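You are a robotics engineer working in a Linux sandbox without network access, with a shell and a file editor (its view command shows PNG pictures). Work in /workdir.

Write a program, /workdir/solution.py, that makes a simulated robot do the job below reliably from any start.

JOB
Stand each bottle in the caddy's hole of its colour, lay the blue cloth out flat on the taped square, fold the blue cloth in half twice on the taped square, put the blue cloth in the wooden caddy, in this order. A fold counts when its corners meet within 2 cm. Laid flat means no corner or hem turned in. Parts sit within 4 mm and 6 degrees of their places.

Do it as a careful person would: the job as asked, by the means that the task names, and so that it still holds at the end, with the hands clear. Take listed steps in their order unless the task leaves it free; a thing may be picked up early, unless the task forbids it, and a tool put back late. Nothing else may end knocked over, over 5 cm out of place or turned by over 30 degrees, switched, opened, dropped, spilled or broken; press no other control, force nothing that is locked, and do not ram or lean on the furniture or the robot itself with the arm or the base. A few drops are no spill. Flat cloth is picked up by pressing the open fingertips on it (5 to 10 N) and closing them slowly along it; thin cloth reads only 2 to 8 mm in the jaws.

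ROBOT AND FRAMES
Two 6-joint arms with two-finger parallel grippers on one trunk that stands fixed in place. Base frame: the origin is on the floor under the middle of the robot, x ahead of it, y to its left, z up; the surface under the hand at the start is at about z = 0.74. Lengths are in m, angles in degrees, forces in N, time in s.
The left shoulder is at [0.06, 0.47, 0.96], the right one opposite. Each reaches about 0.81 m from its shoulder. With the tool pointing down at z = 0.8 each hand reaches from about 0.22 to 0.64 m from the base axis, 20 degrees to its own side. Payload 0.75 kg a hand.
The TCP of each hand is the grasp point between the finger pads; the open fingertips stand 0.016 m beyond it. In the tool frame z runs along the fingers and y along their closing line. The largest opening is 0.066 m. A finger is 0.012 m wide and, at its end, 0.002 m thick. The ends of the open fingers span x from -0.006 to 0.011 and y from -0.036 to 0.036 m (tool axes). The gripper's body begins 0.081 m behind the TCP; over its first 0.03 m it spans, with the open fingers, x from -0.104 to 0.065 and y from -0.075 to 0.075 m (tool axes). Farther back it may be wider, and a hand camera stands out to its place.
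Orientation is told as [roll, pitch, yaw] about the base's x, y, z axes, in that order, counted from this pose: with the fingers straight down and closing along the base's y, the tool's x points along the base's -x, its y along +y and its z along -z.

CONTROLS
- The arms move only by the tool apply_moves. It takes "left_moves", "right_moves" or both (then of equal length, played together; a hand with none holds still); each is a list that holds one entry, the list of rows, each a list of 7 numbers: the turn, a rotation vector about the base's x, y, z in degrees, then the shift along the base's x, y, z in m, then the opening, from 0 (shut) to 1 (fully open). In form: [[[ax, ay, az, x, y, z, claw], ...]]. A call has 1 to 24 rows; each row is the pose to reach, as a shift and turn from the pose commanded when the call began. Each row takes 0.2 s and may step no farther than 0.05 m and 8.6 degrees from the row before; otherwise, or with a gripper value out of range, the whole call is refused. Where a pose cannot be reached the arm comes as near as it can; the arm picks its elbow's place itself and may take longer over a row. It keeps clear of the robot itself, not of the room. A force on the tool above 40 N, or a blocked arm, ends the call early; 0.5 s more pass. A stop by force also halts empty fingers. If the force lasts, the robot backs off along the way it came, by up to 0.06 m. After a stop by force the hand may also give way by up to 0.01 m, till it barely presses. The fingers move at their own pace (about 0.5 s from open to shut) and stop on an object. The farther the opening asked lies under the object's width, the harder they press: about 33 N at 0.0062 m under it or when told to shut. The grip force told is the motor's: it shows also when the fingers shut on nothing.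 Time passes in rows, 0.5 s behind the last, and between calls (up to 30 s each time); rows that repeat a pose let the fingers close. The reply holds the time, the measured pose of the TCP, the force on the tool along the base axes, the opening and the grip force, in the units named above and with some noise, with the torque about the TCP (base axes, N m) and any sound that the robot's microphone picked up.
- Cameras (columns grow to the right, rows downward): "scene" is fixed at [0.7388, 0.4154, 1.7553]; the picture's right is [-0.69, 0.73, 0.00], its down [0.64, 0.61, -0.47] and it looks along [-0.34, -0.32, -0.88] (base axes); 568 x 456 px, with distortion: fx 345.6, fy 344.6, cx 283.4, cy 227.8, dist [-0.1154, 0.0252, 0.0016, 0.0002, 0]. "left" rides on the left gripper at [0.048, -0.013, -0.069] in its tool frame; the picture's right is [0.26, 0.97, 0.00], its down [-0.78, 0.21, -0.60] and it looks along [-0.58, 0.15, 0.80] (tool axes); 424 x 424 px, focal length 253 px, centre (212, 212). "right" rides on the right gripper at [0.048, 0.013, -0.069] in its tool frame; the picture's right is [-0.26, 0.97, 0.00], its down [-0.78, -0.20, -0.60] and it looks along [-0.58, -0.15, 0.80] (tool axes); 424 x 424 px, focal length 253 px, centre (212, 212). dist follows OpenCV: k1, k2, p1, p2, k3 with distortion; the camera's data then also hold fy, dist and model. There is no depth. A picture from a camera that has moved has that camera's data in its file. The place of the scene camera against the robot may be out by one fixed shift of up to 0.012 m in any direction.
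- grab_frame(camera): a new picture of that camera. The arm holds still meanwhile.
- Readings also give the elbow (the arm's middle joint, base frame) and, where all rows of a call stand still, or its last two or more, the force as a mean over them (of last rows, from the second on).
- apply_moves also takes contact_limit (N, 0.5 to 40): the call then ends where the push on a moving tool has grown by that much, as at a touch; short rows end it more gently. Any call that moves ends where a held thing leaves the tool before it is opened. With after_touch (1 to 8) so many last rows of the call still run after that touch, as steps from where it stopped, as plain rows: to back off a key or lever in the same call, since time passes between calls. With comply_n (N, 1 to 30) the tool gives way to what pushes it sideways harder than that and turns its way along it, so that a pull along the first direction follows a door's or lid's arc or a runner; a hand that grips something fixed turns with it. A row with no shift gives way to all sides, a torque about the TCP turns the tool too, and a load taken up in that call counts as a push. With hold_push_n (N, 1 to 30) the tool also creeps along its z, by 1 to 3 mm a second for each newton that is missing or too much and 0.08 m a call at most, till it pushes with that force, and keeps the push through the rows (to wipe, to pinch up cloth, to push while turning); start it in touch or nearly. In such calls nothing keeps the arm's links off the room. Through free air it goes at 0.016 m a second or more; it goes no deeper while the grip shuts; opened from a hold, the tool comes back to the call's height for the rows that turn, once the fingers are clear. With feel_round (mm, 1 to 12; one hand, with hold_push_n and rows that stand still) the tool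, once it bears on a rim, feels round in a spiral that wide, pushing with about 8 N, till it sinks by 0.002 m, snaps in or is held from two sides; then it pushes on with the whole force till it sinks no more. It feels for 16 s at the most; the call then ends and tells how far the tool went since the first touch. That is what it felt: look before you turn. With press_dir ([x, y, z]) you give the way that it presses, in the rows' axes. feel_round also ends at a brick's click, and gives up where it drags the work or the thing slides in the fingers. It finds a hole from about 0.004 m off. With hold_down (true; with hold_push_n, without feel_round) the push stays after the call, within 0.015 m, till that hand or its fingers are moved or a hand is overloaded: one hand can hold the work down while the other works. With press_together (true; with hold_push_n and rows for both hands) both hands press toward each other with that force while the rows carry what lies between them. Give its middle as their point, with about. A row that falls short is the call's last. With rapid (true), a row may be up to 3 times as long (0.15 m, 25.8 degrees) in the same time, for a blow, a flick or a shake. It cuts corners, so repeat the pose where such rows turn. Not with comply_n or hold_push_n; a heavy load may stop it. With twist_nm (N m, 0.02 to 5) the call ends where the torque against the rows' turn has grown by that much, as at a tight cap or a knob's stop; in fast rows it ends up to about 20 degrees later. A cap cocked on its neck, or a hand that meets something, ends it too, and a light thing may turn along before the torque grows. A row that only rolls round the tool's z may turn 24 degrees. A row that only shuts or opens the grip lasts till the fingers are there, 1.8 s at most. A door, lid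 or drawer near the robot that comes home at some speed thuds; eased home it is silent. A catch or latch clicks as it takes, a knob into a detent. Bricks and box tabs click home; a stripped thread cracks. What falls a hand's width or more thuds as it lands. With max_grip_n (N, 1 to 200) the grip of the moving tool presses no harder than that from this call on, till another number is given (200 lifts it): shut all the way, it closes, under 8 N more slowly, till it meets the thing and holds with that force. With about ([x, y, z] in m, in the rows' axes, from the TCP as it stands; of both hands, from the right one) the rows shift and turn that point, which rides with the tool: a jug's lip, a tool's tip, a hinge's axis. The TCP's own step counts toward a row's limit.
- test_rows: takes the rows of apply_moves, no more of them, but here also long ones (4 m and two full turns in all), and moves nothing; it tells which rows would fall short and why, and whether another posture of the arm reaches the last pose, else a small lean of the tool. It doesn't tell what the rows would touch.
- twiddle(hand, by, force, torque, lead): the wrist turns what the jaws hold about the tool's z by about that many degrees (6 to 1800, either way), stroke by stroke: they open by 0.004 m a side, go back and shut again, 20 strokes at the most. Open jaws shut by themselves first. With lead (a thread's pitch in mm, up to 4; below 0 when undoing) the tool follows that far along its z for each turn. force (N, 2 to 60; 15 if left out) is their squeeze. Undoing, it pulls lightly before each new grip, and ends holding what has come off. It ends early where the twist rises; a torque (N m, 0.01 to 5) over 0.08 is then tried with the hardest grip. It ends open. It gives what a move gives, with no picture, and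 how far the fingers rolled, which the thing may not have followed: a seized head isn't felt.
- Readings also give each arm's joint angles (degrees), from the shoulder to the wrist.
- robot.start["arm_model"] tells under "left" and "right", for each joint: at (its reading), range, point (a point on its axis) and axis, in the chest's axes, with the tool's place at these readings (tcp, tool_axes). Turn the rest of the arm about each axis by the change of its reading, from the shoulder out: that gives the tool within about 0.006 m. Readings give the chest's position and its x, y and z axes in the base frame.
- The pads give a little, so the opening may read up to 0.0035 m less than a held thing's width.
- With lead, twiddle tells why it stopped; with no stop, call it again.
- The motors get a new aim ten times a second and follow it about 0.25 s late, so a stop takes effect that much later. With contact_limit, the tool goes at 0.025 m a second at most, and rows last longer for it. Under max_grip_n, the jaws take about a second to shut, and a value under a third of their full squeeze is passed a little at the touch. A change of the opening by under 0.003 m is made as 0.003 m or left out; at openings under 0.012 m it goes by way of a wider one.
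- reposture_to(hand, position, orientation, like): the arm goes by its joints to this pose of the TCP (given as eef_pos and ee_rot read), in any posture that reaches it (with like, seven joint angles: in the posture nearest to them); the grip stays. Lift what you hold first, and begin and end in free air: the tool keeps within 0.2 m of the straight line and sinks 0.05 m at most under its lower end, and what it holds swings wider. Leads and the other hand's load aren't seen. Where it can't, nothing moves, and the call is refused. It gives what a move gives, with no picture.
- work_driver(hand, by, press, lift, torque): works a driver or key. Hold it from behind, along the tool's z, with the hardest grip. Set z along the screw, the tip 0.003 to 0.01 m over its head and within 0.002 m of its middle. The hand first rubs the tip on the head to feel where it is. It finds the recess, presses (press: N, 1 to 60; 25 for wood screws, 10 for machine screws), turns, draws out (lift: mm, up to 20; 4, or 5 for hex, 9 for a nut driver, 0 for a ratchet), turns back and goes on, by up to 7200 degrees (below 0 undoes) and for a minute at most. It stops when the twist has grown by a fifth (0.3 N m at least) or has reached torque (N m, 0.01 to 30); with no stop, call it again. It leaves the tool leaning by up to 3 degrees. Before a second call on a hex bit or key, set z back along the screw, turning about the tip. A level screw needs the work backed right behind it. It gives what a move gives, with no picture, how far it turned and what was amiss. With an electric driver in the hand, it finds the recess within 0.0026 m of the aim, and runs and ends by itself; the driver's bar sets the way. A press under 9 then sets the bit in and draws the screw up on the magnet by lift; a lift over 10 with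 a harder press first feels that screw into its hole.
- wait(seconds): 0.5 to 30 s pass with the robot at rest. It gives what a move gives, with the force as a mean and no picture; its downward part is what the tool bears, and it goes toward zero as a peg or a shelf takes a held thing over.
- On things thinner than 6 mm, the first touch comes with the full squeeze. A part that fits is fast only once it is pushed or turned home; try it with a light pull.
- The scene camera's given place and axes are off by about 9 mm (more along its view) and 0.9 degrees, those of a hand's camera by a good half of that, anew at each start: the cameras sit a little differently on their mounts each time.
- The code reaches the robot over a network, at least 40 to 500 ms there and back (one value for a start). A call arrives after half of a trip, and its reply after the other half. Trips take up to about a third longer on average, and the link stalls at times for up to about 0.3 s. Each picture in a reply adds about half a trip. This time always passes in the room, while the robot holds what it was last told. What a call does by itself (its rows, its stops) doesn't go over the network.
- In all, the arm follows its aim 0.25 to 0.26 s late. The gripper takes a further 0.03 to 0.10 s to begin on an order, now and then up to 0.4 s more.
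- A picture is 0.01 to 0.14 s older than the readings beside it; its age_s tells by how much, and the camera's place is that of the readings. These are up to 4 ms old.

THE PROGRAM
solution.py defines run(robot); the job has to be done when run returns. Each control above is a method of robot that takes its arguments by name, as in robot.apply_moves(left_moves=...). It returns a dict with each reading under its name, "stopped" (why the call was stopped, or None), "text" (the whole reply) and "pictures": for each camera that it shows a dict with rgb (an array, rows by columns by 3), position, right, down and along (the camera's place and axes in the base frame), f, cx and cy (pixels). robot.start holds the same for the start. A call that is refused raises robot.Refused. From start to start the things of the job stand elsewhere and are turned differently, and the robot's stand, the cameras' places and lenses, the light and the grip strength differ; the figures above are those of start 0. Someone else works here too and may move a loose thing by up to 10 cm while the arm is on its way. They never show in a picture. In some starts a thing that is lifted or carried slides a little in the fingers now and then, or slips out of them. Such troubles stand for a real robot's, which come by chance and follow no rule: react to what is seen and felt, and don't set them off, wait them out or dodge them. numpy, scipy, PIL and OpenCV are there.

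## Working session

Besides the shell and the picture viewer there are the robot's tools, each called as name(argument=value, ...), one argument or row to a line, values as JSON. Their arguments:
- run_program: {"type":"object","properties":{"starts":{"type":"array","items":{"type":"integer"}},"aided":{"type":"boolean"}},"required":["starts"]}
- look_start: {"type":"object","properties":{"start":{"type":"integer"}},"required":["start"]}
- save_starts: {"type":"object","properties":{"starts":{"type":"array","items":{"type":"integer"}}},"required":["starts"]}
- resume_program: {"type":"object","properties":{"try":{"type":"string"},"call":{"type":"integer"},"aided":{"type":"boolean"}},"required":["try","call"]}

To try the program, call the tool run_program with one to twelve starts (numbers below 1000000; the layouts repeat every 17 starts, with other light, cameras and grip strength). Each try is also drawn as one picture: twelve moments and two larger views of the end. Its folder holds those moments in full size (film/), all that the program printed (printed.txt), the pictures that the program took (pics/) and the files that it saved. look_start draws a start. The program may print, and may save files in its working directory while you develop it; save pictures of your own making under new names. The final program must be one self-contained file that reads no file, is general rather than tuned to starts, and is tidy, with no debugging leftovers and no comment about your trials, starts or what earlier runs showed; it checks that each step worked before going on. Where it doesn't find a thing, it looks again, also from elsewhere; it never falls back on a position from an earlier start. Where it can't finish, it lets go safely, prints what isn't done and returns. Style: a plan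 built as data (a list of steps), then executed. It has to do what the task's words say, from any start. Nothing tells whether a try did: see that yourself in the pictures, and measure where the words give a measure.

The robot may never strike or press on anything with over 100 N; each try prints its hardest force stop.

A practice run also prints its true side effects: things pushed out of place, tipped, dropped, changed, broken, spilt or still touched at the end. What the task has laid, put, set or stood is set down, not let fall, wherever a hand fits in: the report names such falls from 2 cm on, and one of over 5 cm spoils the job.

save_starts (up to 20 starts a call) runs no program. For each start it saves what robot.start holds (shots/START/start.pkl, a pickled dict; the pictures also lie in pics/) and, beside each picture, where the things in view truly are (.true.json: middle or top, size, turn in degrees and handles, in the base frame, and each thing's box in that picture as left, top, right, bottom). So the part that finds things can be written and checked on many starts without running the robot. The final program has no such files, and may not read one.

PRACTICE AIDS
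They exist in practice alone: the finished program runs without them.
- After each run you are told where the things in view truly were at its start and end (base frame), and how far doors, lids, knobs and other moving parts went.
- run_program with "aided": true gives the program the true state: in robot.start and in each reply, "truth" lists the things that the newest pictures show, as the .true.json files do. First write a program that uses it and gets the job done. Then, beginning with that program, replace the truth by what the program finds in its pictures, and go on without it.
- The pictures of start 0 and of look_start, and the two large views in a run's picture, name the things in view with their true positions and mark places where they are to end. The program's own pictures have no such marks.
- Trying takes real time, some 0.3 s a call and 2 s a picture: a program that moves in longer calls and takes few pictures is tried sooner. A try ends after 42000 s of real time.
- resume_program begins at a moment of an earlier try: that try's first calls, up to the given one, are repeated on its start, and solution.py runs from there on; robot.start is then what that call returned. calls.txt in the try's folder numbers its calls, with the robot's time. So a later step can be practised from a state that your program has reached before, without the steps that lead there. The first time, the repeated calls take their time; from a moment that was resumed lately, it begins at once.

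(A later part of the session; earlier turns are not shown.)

```bash
cd /workdir/dev; grep -c UNFOLD /tmp/mock.out; ls -la /workdir/solution.py; cat e19.py; cat devlog.py; wc -l m*.py
```

```text
1
-rw-r--r-- 1 agent agent 127519 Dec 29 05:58 /workdir/solution.py
@harness
def run(robot):
    t0 = time.time()
    TUNE.update(pics=True, path=['CURVED', 'STRAIGHT'], draw=[0.0, 0.02])
    rig, mishaps = Rig(robot), (Trouble, robot.Refused)
    plan = make_plan(rig)
    cloth = plan[2].is_done.__self__
    left = lambda: 7600 - (time.time() - t0)
    # near the end only finish a fold that is under way
    going = lambda: left() > 300 or (left() > -700 and cloth.seen.found and (cloth.is_flat() or cloth.is_halved() or cloth.is_quartered()))
    if execute(plan[:2], mishaps, lambda: left() > 0):
        return
    while left() > 1500:
        if execute(plan[2:6], mishaps, going):
            break
        say("AGAIN")
        if os.environ.get("V"):
            break
    rig.rest()
# ---------------------------------------------------------------- development harness (not in the final program)
import os, pickle, re, time, traceback
np.set_printoptions(suppress=True, linewidth=200, precision=4)
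START = int((re.findall(r"start(\d+)", os.getcwd()) or [0])[-1])
OUT = open("out.txt", "w") if "runs" in os.getcwd() else None
SPY = None
TUNE = dict(pics=False, path=['CURVED'], draw=[0.015])

def close_up(cloth, corner, tag):
    hand, yaw = ("left", -45) if tag == "corner" else ("right", -100)
    cloth.rig.move(leg(**{hand: to(at(corner + 0.012 * along(yaw), 0.09), tool(yaw), 1.0)}), leg(**{hand: to()}))
    cloth.rig.look(hand, tag)

def say(*a):
    print(f"[{SPY.n} t={SPY.t}]" if SPY else "", *a, file=OUT, flush=True)

class Spy:
    def __init__(self, robot):
        global SPY
        SPY = self
        self.robot, self.start, self.Refused = robot, robot.start, robot.Refused
        self.n, self.t, self.truth, self.log, self.calls, self.tag = 0, 0, robot.start.get("truth"), [], [], ""
        self.last, self.origin, self.known, self.rig = robot.start, np.array([0.432, 0, 0]), {}, None
        self.note(robot.start)
    def note(self, r):
        if "left_eef_pos" in r: self.last, self.t = r, r["t"]
        for x in r.get("truth") or []:
            self.known[x["name"] + (" top" if "top" in x else "")] = x
            if x["name"] == "taped square": self.origin = np.array([*x["top"][:2], 0])
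    def __getattr__(self, name):
        def call(**k):
            r = getattr(self.robot, name)(**k)
            self.n += 1
            self.note(r)
            self.calls.append((name, k, {a: b for a, b in r.items() if a != "pictures"}))
            if r.get("stopped"): say("STOPPED", r["stopped"])
            extra = [l for l in r.get("text", "").split("\n") if name != "grab_frame" and l and not l.startswith(("t:", "left_", "right_", "chest", "left joints", "right joints"))]
            if extra: say("   ", extra)
            return r
        return call
    def cloth(self):
        c = self.known.get("blue cloth")
        return None if c is None else np.array(c["own_corners"]) - self.origin
    def save(self):
        pickle.dump(self.log, open("log.pkl", "wb"))
        pickle.dump(dict(start=self.start, calls=self.calls), open("calls.pkl", "wb"))

_look = Rig.look
def logged_look(self, camera, tag=""):
    view = _look(self, camera)
    if SPY:
        SPY.rig = self
        state = {k: v for k, v in view.__dict__.items() if k in ("p", "R", "focal", "centre", "lens", "tool")}
        SPY.log.append(dict(n=SPY.n, t=SPY.t, cam=camera, tag=tag or SPY.tag, jpg=cv2.imencode(".jpg", view.rgb, [cv2.IMWRITE_JPEG_QUALITY, 96, cv2.IMWRITE_JPEG_SAMPLING_FACTOR, cv2.IMWRITE_JPEG_SAMPLING_FACTOR_444])[1], view=state, clear=np.packbits(view.clear > 0.5),
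                            truth=dict(SPY.known), origin=SPY.origin, hands={h: (*a.pose(), a.opening) for h, a in self.arms.items()},
                            cal=(self.calibration.errors, self.calibration.evidence, self.calibration.information.astype(np.float64), self.calibration.rough_stand)))
    return view
Rig.look = logged_look

def show(rig, tag, *hands):
    for h in hands or HANDS:
        a = rig.arms[h]; p, R = a.pose()
        say(tag, h, "p", p, "miss mm", np.round((p - a.aim[0]) * 1000, 1), "deg", round(turn_between(R, a.aim[1]), 1), "F", a.force, "op", a.opening)

def truth_of(colour, place):
    x = SPY.known.get(colour + " squeeze bottle")
    return None if x is None or place is None else (np.round((place - (np.array(x["centre"]) - SPY.origin)[:2]) * 1000, 1).tolist(), round(x["centre"][2] - 0.794, 4), x["tilt"])

def report_bottles(b):
    c = SPY.known.get("wooden caddy")
    say("BOTTLES caddy", np.round(b.caddy.middle, 4), round(b.caddy.yaw, 1), "".join(k[0] for k in b.caddy.colours), "true", c and np.array(c["centre"]) - SPY.origin - [0.0825, 0, 0], "stood", {k: truth_of(k, b.caddy.hole(k)) for k in b.stood}, "loose", {k: truth_of(k, p) for k, p in b.loose.items()})

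def cloth_mm():
    C = SPY.cloth()
    return None if C is None else np.round((C - at([0, 0])) * 1000).astype(int).tolist()

def report_cloth(o):
    SPY.log[-1]["tag"], SPY.log[-2]["tag"] = "surveyr", "surveyl"
    say("SURVEY open", SPY.known.get("blue cloth", {}).get("lies_open"), cloth_mm(), "area", round(o.area / 0.265 ** 2, 2), o.found and [np.round(np.array(x) * k).astype(int).tolist() for x, k in zip((o.sides, o.skew, o.gaps), (1000, 1, 1000))])

def report_corners(o, views, flaws):
    C, out = SPY.cloth(), []
    for k in range(4):
        apex, outward = o.apex(k)
        i = int(np.argmin(np.linalg.norm(C[:, :2] - o.box[k], axis=1))) if C is not None else 0
        out.append(dict(flaw=round(flaws[k] * 1000), blunt=round(-o.depth(apex) * 1000), **({} if C is None else dict(back=round(float((apex - C[i, :2]) @ outward) * 1000), z=round((C[i, 2] - TABLE) * 1000)))))
    say("CORNERS", *(tuple(x.values()) for x in out))

def report_hold(pinch):
    C = SPY.cloth()
    say("   hold", pinch.hand, "op", round(pinch.arm.opening * 1000, 1), "grip", pinch.arm.grip, "corners at", None if C is None else np.round(np.linalg.norm(C - pinch.arm.pose()[0], axis=1) * 1000).astype(int).tolist())

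def harness(body):
    def run(robot):
        spy = Spy(robot)
        t = time.time()
        try:
            body(spy)
        except Exception:
            say(traceback.format_exc()); print("EXCEPTION")
        finally:
            say("real seconds", round(time.time() - t)); spy.save()
    return run

def resumed(robot, folder, call):
    """A rig and its parts as they were at that call of an earlier try."""
    old = pickle.load(open(f"/workdir/runs/{folder}/calls.pkl", "rb"))
    log = [e for e in pickle.load(open(f"/workdir/runs/{folder}/log.pkl", "rb")) if e["n"] <= call]
    robot.start = old["start"]
    robot.known, robot.origin = dict(log[-1]["truth"]), log[-1]["origin"]
    rig = Rig(robot)
    cache = f"/workdir/tmp/cal_{folder}.pkl"
    cal = log[-1].get("cal") or (pickle.load(open(cache, "rb")) if os.path.exists(cache) else None)
    c = rig.calibration
    rig.square_found = True
    if cal:
        c.errors, c.evidence, c.information, c.rough_stand = cal
    else:
        c.rough_stand = np.r_[-robot.origin[:2], 0]
        for hand, arm in rig.arms.items():
            rig.calibrate_mount(arm, View(old["start"]["pictures"][hand]))
    reply = robot.wait(seconds=0.5)
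    for arm in rig.arms.values():
        arm.read(reply); arm.resume(); arm.claw = min(1.0, arm.opening / JAW)
        if cal: arm.mount_known, arm.calibrations = True, 3
    if not cal:
        rig.get_bearings()
        pickle.dump((c.errors, c.evidence, c.information, c.rough_stand), open(cache, "wb"))
    bottles = Bottles(rig)
    bottles.caddy = Caddy((np.array(robot.known["wooden caddy"]["centre"]) - robot.origin)[:2] - [0.0825, 0], 0.0, ["black", "teal", "violet", "white"])
    bottles.stood = set(COLOURS)
    return rig, bottles, Cloth(rig, bottles)

def spread_of(C=None):
    C = SPY.cloth() if C is None else C
    D = cdist(C, C) * 1000
    return np.round(D[np.triu_indices(4, 1)]).astype(int).tolist()
   726 m1_core.py
   329 m2_see_bottles.py
   138 m3_see_cloth.py
   273 m4_bottles.py
   715 m5_cloth.py
    64 m6_plan.py
    81 mock.py
  2326 total
```

```bash
cd /workdir/dev; cat m5_cloth.py
```

```text
# ---------------------------------------------------------------- handling the cloth

TIME_LIMIT = 3800.0
HOVER, HANG = 0.09, 0.37
PRESS, FIRM_PRESS, CLOTH_GRIP = 7.0, 15.0, 16.0
LEANS = (0, 8, 16, 24, 32, -8, -16)
# A pinch leaves a crease, and a creased corner curls: so the cloth is taken this far from its corners.
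OFF_CORNER, HEM_BITE, TIP_BITE, CORNER_BITE = 0.035, 0.028, 0.03, 0.034
# A ridge is pinched up that far from the cloth's edge and that wide; the later ones are tried after a miss.
RIDGES = ((0.02, 0.039), (0.028, 0.046), (0.02, 0.054))
DOUBLE_RIDGES = ((0.009, 0.052), (0.007, 0.046), (0.009, 0.06))
# How thick a pinch of both layers of the halved cloth reads.
BOTH_LAYERS = (0.0029, 0.007)
UPPER_RIDGES = ((0.024, 0.039), (0.02, 0.032))
# How far its fold is drawn ahead as it is lifted, so that the hems arch; the second is tried after a miss.
ARCH_DRAWS = (0.015, 0.04)
# The ways over the table's edge for the whole and for the folded cloth: how far in from that edge, and how high.
LONG_DRAW = ((-0.03, 0.245), (-0.012, 0.21), (0.05, 0.112), (0.112, 0.068), (0.242, 0.043))
SHORT_DRAW = ((-0.03, 0.085), (-0.023, 0.037), (0.02, 0.034), (0.047, 0.028), (0.098, 0.021))
# The first fold is laid down turned by so much, so that both arms reach the second.
FOLD_HEADING = -22.0
# The way into the tray, told from its middle: x, y, height, and the wrist's tilt ahead and away from the bottles.
# It curves in from the tray's far side, which turns the trailing cloth so that it fits between the walls.
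TOWPATH = ((0.034, 0.277, 0.025, 15, 0), (0.068, 0.226, 0.028, 20, 0), (0.067, 0.163, 0.034, 20, 0), (0.06, 0.138, 0.055, 20, 0),
           (0.046, 0.094, 0.06, 20, 0), (0.017, 0.028, 0.052, 10, 10), (-0.02, -0.041, 0.03, 0, 22), (-0.023, -0.046, 0.016, 0, 22))
STRAIGHT = ((0.022, 0.265, 0.025, 15, 0), (0.027, 0.21, 0.028, 20, 0), (0.019, 0.163, 0.034, 20, 0), (0.015, 0.138, 0.055, 20, 0), (0.011, 0.09, 0.06, 20, 0), (0.003, 0.02, 0.052, 10, 10), (-0.007, -0.045, 0.03, 0, 22), (-0.008, -0.052, 0.016, 0, 22))  #dev
CURVED = TOWPATH  #dev
TOW_LEVER = 0.095
# How far the robot's platform stands out from its middle, and how high over the table.
PLATFORM = (0.178, 0.095)
# Where the left hand goes to look for the cloth, and the right hand likewise: place and heading.
SEARCH = (((-0.05, 0.3), 0), ((-0.05, 0.12), -30), ((-0.08, 0.5), 40))


class Miss(Trouble):
    """A pinch has not caught the cloth as it should."""


class Folded(NamedTuple):
    """The outline of a well folded cloth. Layers that do not meet make it larger and less square."""

    parts: tuple
    excess: float
    gap: float
    fill: float


HALVED = Folded((2, 1), 0.0038, 0.012, 0.95)
QUARTERED = Folded((2, 2), 0.0085, 0.0108, 0.942)
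STOWED = Folded((2, 2), 0.007, 0.017, 0.936)


def overlooking(hand):
    return to([-0.08, SIDE[hand] * 0.21, TABLE + 0.35], tool(-SIDE[hand] * 90, 10), 1.0)


def tilted(R, way, degrees):
    """The axes R with the wrist swung toward the heading way."""
    return exp_rot(np.radians(degrees) * np.r_[along(way + 90), 0]) @ R


class Pinch:
    """Where and how a hand presses its open fingertips down, inset from a place on the cloth's edge."""

    def __init__(self, arm, edge, outward, inset, opening, yaw, lean, layers):
        self.arm, self.hand, self.edge, self.outward, self.inset = arm, arm.name, edge, outward, inset
        self.opening, self.yaw, self.lean, self.layers = opening, yaw, lean, layers
        self.R, self.vertex, self.berth = tool(yaw, lean), None, 0.0
        # How hard it presses, how far the hand follows the outer finger, and how thick the catch may read.
        self.force, self.sweep, self.catch = PRESS, 0.0, (0.0, JAW)

    @property
    def place(self):
        return self.edge - self.inset * self.outward

    @property
    def bite(self):
        return self.inset + self.opening / 2

    @cached_property
    def shape(self):
        return hand_shape(at(self.place), self.R, self.opening)

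    @property
    def awkwardness(self):
        return abs(self.lean) / 20 + max(0.0, abs(wrap(self.yaw - self.arm.facing(self.place))) - 100) / 40


class EdgePinch(Pinch):
    """One fingertip on the table beside the cloth's edge, the other bite inside it. sense: which finger is outside."""

    def __init__(self, arm, edge, outward, bite, sense, lean, layers=1, vertex=None, margin=0.02):
        opening = min(JAW, bite + margin)
        super().__init__(arm, edge, outward, bite - opening / 2, opening, heading(outward) - 90 * sense, lean, layers)
        self.R, self.vertex = tilted(self.R, heading(outward), 1 + layers), vertex


class RidgePinch(Pinch):
    """Both fingertips on the cloth, on either side of a line that is to become a fold."""

    def __init__(self, arm, edge, outward, ridge, yaw, lean, layers=1):
        super().__init__(arm, edge, outward, *ridge, yaw, lean, layers)
        self.berth = 0.02
        if layers > 1:
            self.catch = BOTH_LAYERS


def easiest(pinches):
    if not pinches:
        raise Trouble("the cloth is out of reach")
    return min(pinches, key=lambda pinch: pinch.awkwardness)


class Carry:
    """The hands that hold the cloth, moved as one. way: the heading across the held edge or ridge."""

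    def __init__(self, arms, way, stretch=0.0):
        self.middle, self.way = np.mean([arm.aim[0][:2] for arm in arms], 0), way
        self.holds = {}
        for arm in arms:
            offset = np.r_[arm.aim[0][:2] - self.middle, 0]
            self.holds[arm.name] = offset + stretch / 2 * unit(offset), arm.aim[1]

    def leg(self, middle, height, way, tilt=0.0, step=0.025, claw=None):
        turn = exp_rot(np.radians(way - self.way) * UP)
        return leg(step, **{hand: to(at(middle, height) + turn @ offset, tilted(turn @ R, way, tilt), claw)
                            for hand, (offset, R) in self.holds.items()})

    def hoist(self, height, goal, way, tilt=0.0):
        """The legs that lift the cloth till it hangs free, and swing it round to a place."""
        shares = np.linspace(0, 1, 5)
        return [self.leg(self.middle, 0.5 * height, self.way),
                *(self.leg(self.middle + s * (goal - self.middle), height, self.way + s * (way - self.way), s * tilt) for s in shares),
                leg(rows=4, **{hand: to() for hand in self.holds})]


class Cloth:
    """Both hands' work on the cloth."""

    def __init__(self, rig, bottles):
        self.rig, self.bottles, self.arms = rig, bottles, rig.arms
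        self.chance = np.random.default_rng(0)
        self.chance = np.random.default_rng(START)  #dev
        self.seen, self.seen_at, self.flat_sides = None, None, CLOTH
        # The corners that were seen not to lie flat, and those that were bent back since the cloth was laid out.
        self.unruly, self.bent = None, []
        # In a row: pinches that caught nothing, attempts to open it up, spreads, and spreads that came out nearly flat.
        self.misses, self.openings, self.spreads, self.near_misses = 0, 0, 0, 0
        # While the cloth lies halved: the pinches not yet tried for unfolding it by its upper layer.
        self.upper_ridges = []

    @property
    def leniency(self):
        """How much more than at first a result may be off, once the time is running out."""
        return 0.006 * max(0.0, 1 - (TIME_LIMIT - self.rig.time) / 1000)

    # Looking.

    def outline(self):
        """The cloth on and around the square, seen anew if a hand has moved since."""
        if self.seen_at != self.rig.moves:
            self.move(leg(**{hand: overlooking(hand) for hand in HANDS}), leg(rows=2, left=to(), right=to()))
            self.seen, self.seen_at, self.unruly = Outline([self.rig.look(hand) for hand in HANDS]), self.rig.moves, None
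            report_cloth(self.seen)  #dev
        return self.seen

    def unruly_corners(self):
        """The corners of the spread cloth that stand up or are turned in, as a look from low across it shows them."""
        outline = self.outline()
        if self.unruly is None:
            self.move(leg(**{h: to(at(outline.centre + [0, SIDE[h] * 0.06], 0.1), tool(-SIDE[h] * 90, 55)) for h in HANDS}),
                      leg(rows=2, left=to(), right=to()))
            views = [self.rig.look(hand) for hand in HANDS]
            flaws = [outline.flaw(corner, views[corner // 2]) for corner in range(4)]
            self.unruly = [corner for corner in range(4) if flaws[corner] > 0.01 + 0.002 * self.bent.count(corner) + self.leniency]
            if self.unruly:
                self.move(leg(**{hand: overlooking(hand) for hand in HANDS}))
            self.seen_at = self.rig.moves
            SPY.log[-1]["tag"], SPY.log[-2]["tag"] = "lowr", "lowl"; report_corners(outline, views, flaws)  #dev
        return self.unruly

    def find(self):
        """The cloth wherever it lies."""
        heap = Outline([self.rig.look("scene")], (0.05, 0.0), 0.65)
        for place, yaw in SEARCH:
            if heap.area > HEAP_AREA:
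                break
            self.move(leg(**{h: to(at(np.array(place) * [1, SIDE[h]], 0.35), tool(SIDE[h] * yaw), 1.0) for h in HANDS}),
                      leg(left=to(), right=to()))
            heap = max((Outline([self.rig.look(h)], (0.05, 0.0), 0.65) for h in HANDS), key=lambda found: found.area)
        if heap.area < HEAP_AREA:
            raise Trouble("the blue cloth is not to be seen")
        return heap

    def aim_anew(self, pinch):
        """Corrects a pinch by a look from close above."""
        near = Outline([self.rig.look(pinch.hand)], pinch.place, 0.16)
        SPY.log[-1]["tag"] = "hover"  #dev
        if pinch.vertex is not None:
            shifts = [v.place - pinch.vertex.place for v in near.vertices if v.outward @ pinch.vertex.outward > 0.8]
            shift = min(shifts, key=np.linalg.norm, default=np.ones(2))
            if np.linalg.norm(shift) < 0.018:
                pinch.edge = pinch.edge + shift
                say("   vertex shift", pinch.hand, np.round(shift * 1000, 1))  #dev
                return
        steps = np.arange(0.025, -0.025, -0.001)
        inside = [step for step in steps if near.found and near.depth(pinch.edge + step * pinch.outward) > 0]
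        say("   edge shift", pinch.hand, np.round(inside[:1], 3))  #dev
        if not inside or inside[0] == steps[0]:
            raise Trouble("the cloth's edge is not where it was")
        pinch.edge = pinch.edge + inside[0] * pinch.outward

    # Pinching.

    def feasible(self, pinches):
        """Those of the pinches that the arm can make clear of the robot's platform, the caddy and its bottles."""
        return [pinch for pinch in pinches if pinch.place[0] > TABLE_EDGE + 0.02 and self.is_clear(pinch.shape)
                and all(pinch.arm.reaches(at(pinch.place, height), pinch.R) for height in (0, 0.04))]

    def edge_pinches(self, hand, edge, outward, bite, sense, **more):
        return self.feasible(EdgePinch(self.arms[hand], edge, outward, bite, sense, lean, **more) for lean in LEANS)

    def is_clear(self, shape):
        caddy, low = self.bottles.caddy, shape[shape[:, 2] < TABLE + RIM + 0.008, :2]
        if shape[shape[:, 2] < TABLE + PLATFORM[1], 0].min() < self.rig.calibration.stand()[0][0] + PLATFORM[0]:
            return False
        return self.bottles.clearance(shape) > 0.012 and (caddy.in_tray(low, -0.008).all() or not caddy.covers(low, 0.008).any())

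    def holds(self, hand):
        return self.arms[hand].claw < 0.01 and self.arms[hand].opening > 0.0004

    def check_holds(self, hands):
        if not all(self.holds(hand) for hand in hands):
            raise Trouble("the cloth is not in the fingers")

    def approach(self, *pinches):
        """Goes over the places to pinch and looks at them again."""
        self.move(leg(**{p.hand: to(at(p.place + p.berth * p.outward, HOVER), p.R, 1.0) for p in pinches}),
                  leg(**{p.hand: to() for p in pinches}))
        for pinch in pinches:
            self.aim_anew(pinch)

    def move(self, *legs, free=True, **options):
        """Plays the legs with cloth in the fingers, and goes on where the robot takes its settling for a loss."""
        paths = self.rig.route(legs)
        for _ in range(4):
            try:
                return self.rig.follow(paths, free, **options)
            except Stopped as stop:
                if "left the tool" not in str(stop):
                    raise
            gaps = sum(cdist([self.arms[hand].aim[0]], [waypoint[0] for waypoint in path])[0] for hand, path in paths.items())
            paths = {hand: path[-1 - gaps[::-1].argmin():] for hand, path in paths.items()}
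        raise Trouble("the cloth keeps slipping")

    def take(self, *pinches):
        """Presses the open fingertips down, shuts them slowly and lifts a little."""
        hands = [pinch.hand for pinch in pinches]

        def goals(height=0.0, shut=0.0, push=None):
            floors = {p: p.layers * LAYER / 2 + CADDY_FLOOR * self.bottles.caddy.in_tray(p.place) for p in pinches}
            return {p.hand: to(at(p.place - p.sweep * shut * p.opening / 2 * p.outward, floors[p] + height), p.R,
                               (1 - shut) * p.opening / JAW, push[p.hand] if push else 0.0) for p in pinches}

        self.misses += 1
        self.move(leg(0.03, **goals(0.02)), leg(0.01, **goals(0.007)))
        self.rig.settle(hands, 0.0015)
        self.move(leg(**goals()), free=False)
        push = self.rig.press({p.hand: p.force for p in pinches})
        start = {p.hand: (p.arm.pose()[0], p.arm.force[2]) for p in pinches}  #dev
        narrow = 1 - 0.013 / pinches[0].opening
        self.move(leg(rows=5, **goals(0.0, narrow, push)), free=False, max_grip_n=200)
        light = {p.hand: push[p.hand] * PRESS / p.force for p in pinches}
        for share in (1.0, 0.5, 0.0):
            shut = goals(0.0, 1.0, {hand: share * light[hand] for hand in hands})
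            self.move(leg(**shut), leg(rows=2, **shut), free=False, max_grip_n=CLOTH_GRIP)
            if all(p.arm.opening < 0.003 + p.layers * LAYER for p in pinches):
                break
            say("   reshut", [p.arm.opening for p in pinches])  #dev
        for p in pinches:  #dev
            say("   shut", p.hand, "lean", p.lean, "op", round(p.arm.opening * 1000, 1), "grip", p.arm.grip, "off", np.round((start[p.hand][0] - at(p.place)) * 1000, 1), "slid", np.round((p.arm.pose()[0] - start[p.hand][0])[:2] * 1000, 1), "F", start[p.hand][1], p.arm.force[2])  #dev
        if not all(self.holds(p.hand) and p.catch[0] < p.arm.opening < p.catch[1] for p in pinches):
            self.move(leg(rows=2, **goals(0.0, narrow)), leg(rows=3, **goals(0.0, narrow, light)), leg(rows=5, **goals(push=light)),
                      leg(**goals(push=light)), leg(0.015, **goals(0.03)), free=False)
            raise Miss("the fingers have not caught the cloth")
        self.move(leg(0.012, rows=2, **{h: to(at(self.arms[h].pose()[0], 0.026), claw=0.0) for h in hands}))
        for pinch in pinches:  #dev
< truncated lines 288-486 >
...r the likeliest hem that the hands can take, or None."""
        options = []
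        for doubt, first, second in sorted(outline.hems(), key=lambda hem: hem[0])[:6]:
            best = self.hem_pinches(first.place, second.place)
            say("  hem", round(doubt, 1), np.round(first.place, 3), np.round(second.place, 3), best and (round(best[0], 1), [p.lean for p in best[1]]))  #dev
            if best:
                # Laid out by its far hem once more, the cloth would come to lie just as it does.
                same = self.spreads > 0 and best[1][0].outward[0] > 0.7
                options.append((doubt + best[0] / 2 + 3 * same + (1 + self.spreads) * self.chance.random(), best[1]))
        return min(options, key=lambda option: option[0], default=(0, None))[1]

    def upper_hem(self, outline):
        """The two pinches for the upper hem of the halved cloth, or None."""
        if not self.upper_ridges:
            return None
        ends = [outline.points[np.argmax(outline.points @ along(FOLD_HEADING + turn))] for turn in (135, -135)]
        best = self.hem_pinches(*ends, self.upper_ridges.pop())
        say("UNFOLD", np.round(ends, 3).tolist(), best and [p.lean for p in best[1]])  #dev
        if not best:
            return None
        for pinch in best[1]:
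            pinch.catch = (0.0, 0.0034)
        return best[1]

    def spread(self, pair):
        """Takes the cloth by the ends of one hem and lays it out."""
        say("SPREAD", round(OFF_CORNER * 1000), "bite", pair[0].bite, "sense", round(wrap(pair[0].yaw - heading(pair[0].outward)) / -90), "force", pair[0].force, [np.round(p.edge, 3) for p in pair])  #dev
        self.approach(*pair)
        self.take(*pair)
        carry = self.hang_taut({p.hand: tool(-90 * SIDE[p.hand], max(p.lean, 8)) for p in pair}, 0.277 - 2 * OFF_CORNER)
        depth = np.clip(CLOTH.sum() - dist(*(arm.pose()[0] for arm in self.arms.values())) - 2 * OFF_CORNER, *CLOTH)
        end = depth - CLOTH.mean() / 2 - pair[0].bite - 0.005
        self.move(*self.draw_in(carry, LONG_DRAW, 0.0, 25), carry.leg([end - 0.008, 0], 0.045, 0, 25, 0.02),
                  carry.leg([end, 0], 0.035, 0, 25, 0.012), free=False)
        say("   set", cloth_mm(), spread_of(), "tilt", [np.round(np.degrees(np.arcsin(self.arms[h].pose()[1][:2, 2]))).tolist() for h in HANDS])  #dev
        # The fingers open on their way ahead, or the pinched hem would fall back onto the cloth.
        self.move(carry.leg([end + 0.014, 0], 0.031, 0, 20, claw=0.35), carry.leg([end + 0.042, 0], 0.022, 0, 5, 0.016),
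                  carry.leg([end + 0.042, 0], 0.09, 0, 0, 0.035), free=False)

    def uncurl(self, corner):
        """Strokes a corner out and bends it the other way, by drawing it up into a low ridge between the fingertips."""
        place, outward = self.outline().apex(corner)
        self.bent.append(corner)
        pinch = easiest(self.feasible(Pinch(arm, place, outward, 0.023, 0.034, heading(outward) - 90 * sense, lean, 1)
                                      for arm, sense, lean in product(self.arms.values(), (1, -1), LEANS)))
        hand, share = pinch.hand, 0.4 + 0.15 * self.bent.count(corner)
        middle = pinch.place + 0.0045 * np.sign(pinch.lean) * along(pinch.yaw)
        say("UNCURL", corner, hand, "lean", pinch.lean, "share", share)  #dev

        def goal(inset, height, shut=0.0, push=0.0):
            return {hand: to(at(middle - inset * outward, height), pinch.R, (1 - shut) * pinch.opening / JAW, push)}

        self.move(leg(**{OTHER[hand]: resting(OTHER[hand])}), leg(**goal(0.034, 0.1)), leg(0.025, **goal(0.034, 0.009)))
        self.rig.settle([hand])
        self.move(leg(0.01, **goal(0.002, 0.005)), leg(**goal(0, 0.001)), free=False)
        push = self.rig.press({hand: 4.0})[hand]
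        self.move(leg(rows=3, **goal(0, 0.001, share, push)), leg(rows=4, **goal(0, 0.001, share, push)),
                  leg(rows=3, **goal(0, 0.001, 0, push)), leg(**goal(0, 0.001, 0, push)),
                  leg(0.015, **goal(0, 0.03)), leg(**goal(0, 0.1)), free=False, max_grip_n=200)

    def is_laid_out(self):
        """Whether the whole cloth lies in one layer on the square, but for the tips of its corners."""
        outline, slack = self.outline(), 0.007 + 0.001 * min(self.near_misses, 3) + self.leniency / 3
        return outline.found and outline.is_spread(slack) and outline.gaps.max() < 0.027 and outline.is_on_square()

    def is_flat(self):
        flat = self.is_laid_out() and not self.unruly_corners()
        if flat:
            self.flat_sides = self.outline().sides
        return flat

    def flatten(self):
        """Does the next thing toward a cloth that lies flat on the square."""
        outline = self.outline()
        if self.is_laid_out() and all(self.bent.count(corner) < 2 for corner in self.unruly_corners()):
            return self.uncurl(self.unruly_corners()[0])
        self.bent = []
        if outline.area < HEAP_AREA or np.abs(outline.centre).max() > SQUARE_HALF.min():
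            return self.fetch()
        self.near_misses += outline.is_spread(0.015)
        promising = (self.spreads < 4 or outline.is_spread(0.015)) and outline.area > 0.42 * CLOTH.prod()
        hem = self.upper_hem(outline) or promising and self.best_hem(outline)
        self.spreads = self.spreads + 1 if hem else 0
        held = not hem and self.openings < 5 and self.first_hold(outline)
        self.openings = self.openings + 1 if held else 0
        return self.spread(hem) if hem else self.open_up(held) if held else self.fetch()

    # Folding: the line of the fold is pinched up and lifted, so that the two halves hang together.

    def first_fold_place(self):
        """Where the middle of the halved cloth is to lie: on the square, and within the right arm's reach."""
        place, arm = np.array([-0.055, -0.022]), self.arms["right"]
        beyond = arm.overreach(at(place + 0.044 * along(FOLD_HEADING)), tool(FOLD_HEADING, -8)) + 0.004
        return place - np.clip(beyond, 0.0, 0.03) * along(arm.facing(place))

    def fold_once(self):
        say("FOLD 1", "Q"); SPY.fold_at = SPY.n  #dev
        outline, ridge = self.outline(), RIDGES[self.misses % len(RIDGES)]
        near_right, far_right, far_left, near_left = outline.box
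        left, right = (near_left + far_left) / 2, (near_right + far_right) / 2
        across = unit(left - right)
        pair = (RidgePinch(self.arms["left"], left, across, ridge, heading(-across), 16),
                RidgePinch(self.arms["right"], right, -across, ridge, heading(across), 16))
        self.approach(*pair)
        self.take(*pair)
        self.spreads, self.near_misses, self.bent = 0, 0, []
        carry, on = Carry(self.arms.values(), heading(across) - 90, 0.004), np.array([TABLE_EDGE + 0.11, -0.025])
        end = self.first_fold_place() + (outline.sides[0] / 4 - ridge[1] / 2 + 0.004) * along(FOLD_HEADING)
        self.move(*carry.hoist(0.14, np.array([TABLE_EDGE - 0.033, on[1]]), 0, 25))
        self.move(*self.draw_in(carry, SHORT_DRAW, on[1], 25),
                  *(carry.leg(on + s * (end - on), 0.02, s * FOLD_HEADING, 25, 0.018) for s in (0.3, 0.6, 0.94)),
                  carry.leg(end, 0.008, FOLD_HEADING, 25, 0.008), free=False)
        self.let_go(HANDS)
        self.upper_ridges = list(UPPER_RIDGES)

    def is_folded(self, outline, state):
        if not outline.found:
            return False
        excess = np.sort(outline.sides) - np.sort(self.flat_sides / state.parts)
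        np.abs(excess).max() < 0.03 and say("   excess", state.parts, np.round(excess * 1000, 1), "fill", round(outline.area / outline.sides.prod(), 3), "gaps", np.round(outline.gaps * 1000, 1))  #dev
        return (np.abs(excess).max() < state.excess + self.leniency and outline.gaps.max() < state.gap + self.leniency
                and outline.area > (state.fill - 4 * self.leniency) * outline.sides.prod())

    def is_halved(self):
        outline = self.outline()
        return self.is_folded(outline, HALVED) and (np.abs(outline.centre) < SQUARE_HALF - 0.06).all()

    def take_arch(self, place, way):
        """The right hand lifts the fold till the hems arch, and the left hand shuts on both of them."""
        left, right = self.arms["left"], self.arms["right"]
        fold = right.aim[0][:2]
        ARCH_DRAWS = (self.chance.choice(TUNE["draw"]), 0.04); say("   draw", ARCH_DRAWS[0])  #dev
        for draw in ARCH_DRAWS:
            self.move(leg(0.015, right=to(at(fold + draw * way, 0.05)), left=to(at(place + (draw - 0.015) * way, 0.08))),
                      leg(0.015, left=to(at(place + draw * way, 0.01))), leg(left=to()))
            self.rig.settle(["left"], 0.003, 0.004)
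            TUNE["pics"] and self.rig.look("left", "open"); say("   open", cloth_mm(), np.round((left.pose()[0] - left.aim[0]) * 1000, 1), left.force)  #dev
            self.move(leg(rows=4, left=to(claw=0.3)), free=False, max_grip_n=200)
            for _ in range(3):
                self.move(leg(left=to(claw=0.0)), leg(rows=2, left=to()), free=False, max_grip_n=CLOTH_GRIP)
                if left.opening < BOTH_LAYERS[1]:
                    break
                say("   reshut", left.opening)  #dev
            TUNE["pics"] and self.rig.look("left", "shut"); say("   arch", round(left.opening * 1000, 1), left.grip, round(right.opening * 1000, 1), cloth_mm(), spread_of())  #dev
            if left.opening > BOTH_LAYERS[0]:
                return
            self.move(leg(rows=3, left=to(claw=1.0)), leg(left=to()), free=False, max_grip_n=200)
        self.upper_ridges = list(UPPER_RIDGES)
        raise Miss("the fingers have not caught both hems")

    def fold_twice(self):
        """The right hand lifts the middle of the first fold; the two hems rise into one arch, which the left hand takes."""
        outline, left, right = self.outline(), self.arms["left"], self.arms["right"]
        middles = (outline.box + np.roll(outline.box, 1, 0)) / 2
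        ends = middles[::2] if dist(*middles[::2]) < dist(*middles[1::2]) else middles[1::2]
        hems, fold = sorted(ends, key=lambda end: end @ [1, -1])
        way, ridge = unit(fold - hems), DOUBLE_RIDGES[self.misses % len(DOUBLE_RIDGES)]
        for lean in (-8, -4, 0, 4, 8):
            pinch = RidgePinch(right, fold, way, ridge, heading(way), lean, 2)
            if right.reaches(at(pinch.place), pinch.R):
                break
        say("FOLD 2", np.round(hems, 3), np.round(fold, 3), round(heading(way)), "lean", lean, "ridge", ridge, {})  #dev
        self.move(leg(left=to(at(hems - 0.04 * way, 0.12), tool(heading(way), 32), 1.0)))
        self.approach(pinch)
        self.take(pinch)
        self.take_arch(right.pose()[0][:2] - (dist(hems, fold) - 0.024 - pinch.inset) * way, way)
        level = right.aim[0] - dist(left.pose()[0], right.pose()[0]) * np.r_[way, 0]
        self.move(leg(0.015, left=to(level, tool(heading(way), 18)), right=to(R=tool(heading(way), -12))))
        self.check_holds(HANDS)
        carry = Carry(self.arms.values(), heading(-way) - 90, 0.002)
        self.move(*carry.hoist(0.145, np.array([TABLE_EDGE - 0.033, 0.0]), 0, 25))
        TUNE["pics"] and self.rig.look("left", "hang"); say("   hang", round(left.opening * 1000, 1), round(right.opening * 1000, 1), cloth_mm(), spread_of())  #dev
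        SHORT_DRAW = globals()["SHORT_DRAW"]  #dev
        if TUNE["pics"] and self.chance.random() < 0.5:  #dev
            self.move(*self.draw_in(carry, SHORT_DRAW, 0.0, 25)[:2], free=False); self.rig.look("left", "dip"); SHORT_DRAW = SHORT_DRAW[2:]  #dev
            say("   dip", cloth_mm(), np.round((left.pose()[0] - at([0, 0])) * 1000), left.force, right.force)  #dev
        self.move(*self.draw_in(carry, SHORT_DRAW, 0.0, 25), carry.leg([-0.006, 0], 0.022, 0, 25, 0.018),
                  carry.leg([0, 0], 0.011, 0, 25, 0.008), free=False)
        self.let_go(HANDS)

    def is_quartered(self):
        self.is_folded(self.outline(), Folded((2, 2), 0.014, 0.02, 0.9)) and self.unruly_corners()  #dev
        return self.is_folded(self.outline(), QUARTERED)

    # Putting it away.

    def tow(self, arm, way, path):
        """The legs that drag the cloth along a path by one corner; the hand turns with the cloth as it trails behind."""
        carry, here, legs = Carry([arm], way), np.r_[arm.aim[0][:2], arm.aim[0][2] - TABLE, 0, 0], []
        for goal in path:
            steps = int(np.ceil(dist(here[:3], goal[:3]) / 0.016))
            stride = (goal - here) / steps
            for _ in range(steps):
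                here, way = here + stride, heading(TOW_LEVER * along(way) + stride[:2])
                p, R, _, _ = carry.leg(here[:2], here[2], way, here[3])[0][arm.name]
                legs.append(leg(**{arm.name: to(p, tilted(R, way + 90, here[4]))}))
        return legs

    def stow(self):
        """Takes the folded cloth by the corner where its folds meet, and draws it over the caddy's rim into the tray."""
        say("STOW")  #dev
        outline = self.outline()
        corner, outward = outline.box[1], along(outline.skew - 45)
        vertex = next((vertex for vertex in outline.vertices if dist(vertex.place, corner) < 0.015), None)
        self.move(leg(left=resting("left")))
        self.bottles.find_caddy_again()
        caddy, bite = self.bottles.caddy, CORNER_BITE + 0.005 * (self.misses % 3)
        pinch = easiest(self.edge_pinches("right", vertex.place if vertex else corner, outward, bite, -1,
                                          layers=4, vertex=vertex, margin=0.01))
        pinch.sweep, pinch.catch = 1.0, (0.0025, JAW)
        self.approach(pinch)
        self.take(pinch)
        TOWPATH = globals()[(which := self.chance.choice(TUNE["path"]))]; say("   path", which, "bite", bite)  #dev
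        legs = self.tow(pinch.arm, heading(outward),
                        [np.r_[caddy.tray + x * along(caddy.yaw) + y * along(caddy.yaw + 90), rest] for x, y, *rest in TOWPATH])
        self.move(*legs[:len(legs) // 2])
        TUNE["pics"] and (self.rig.look("right", "hangr"), say("   hang", cloth_mm(), spread_of()))  #dev
        self.check_holds(["right"])
        self.move(*legs[len(legs) // 2:], free=False)
        self.let_go(["right"])

    def is_stowed(self):
        """Whether the cloth lies in the tray, and is still folded as it was."""
        if self.seen_at == self.rig.moves and self.outline().area > HEAP_AREA and self.outline().is_on_square():
            return False
        caddy = self.bottles.caddy
        views = [self.bottles.look_from(caddy.tray - 0.06 * along(yaw), 0.26, yaw) for yaw in (caddy.yaw - 90, caddy.yaw + 90)]
        outline = Outline(views, caddy.tray, 0.2, CADDY_FLOOR + LAYER)
        SPY.log[-1]["tag"], SPY.log[-2]["tag"] = "end", "end2"; say("END", cloth_mm(), spread_of(), outline.found and (np.round(outline.sides, 3), np.round(outline.gaps, 3)))  #dev
        return self.is_folded(outline, STOWED) and caddy.in_tray(outline.points, 0.012).all()
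```

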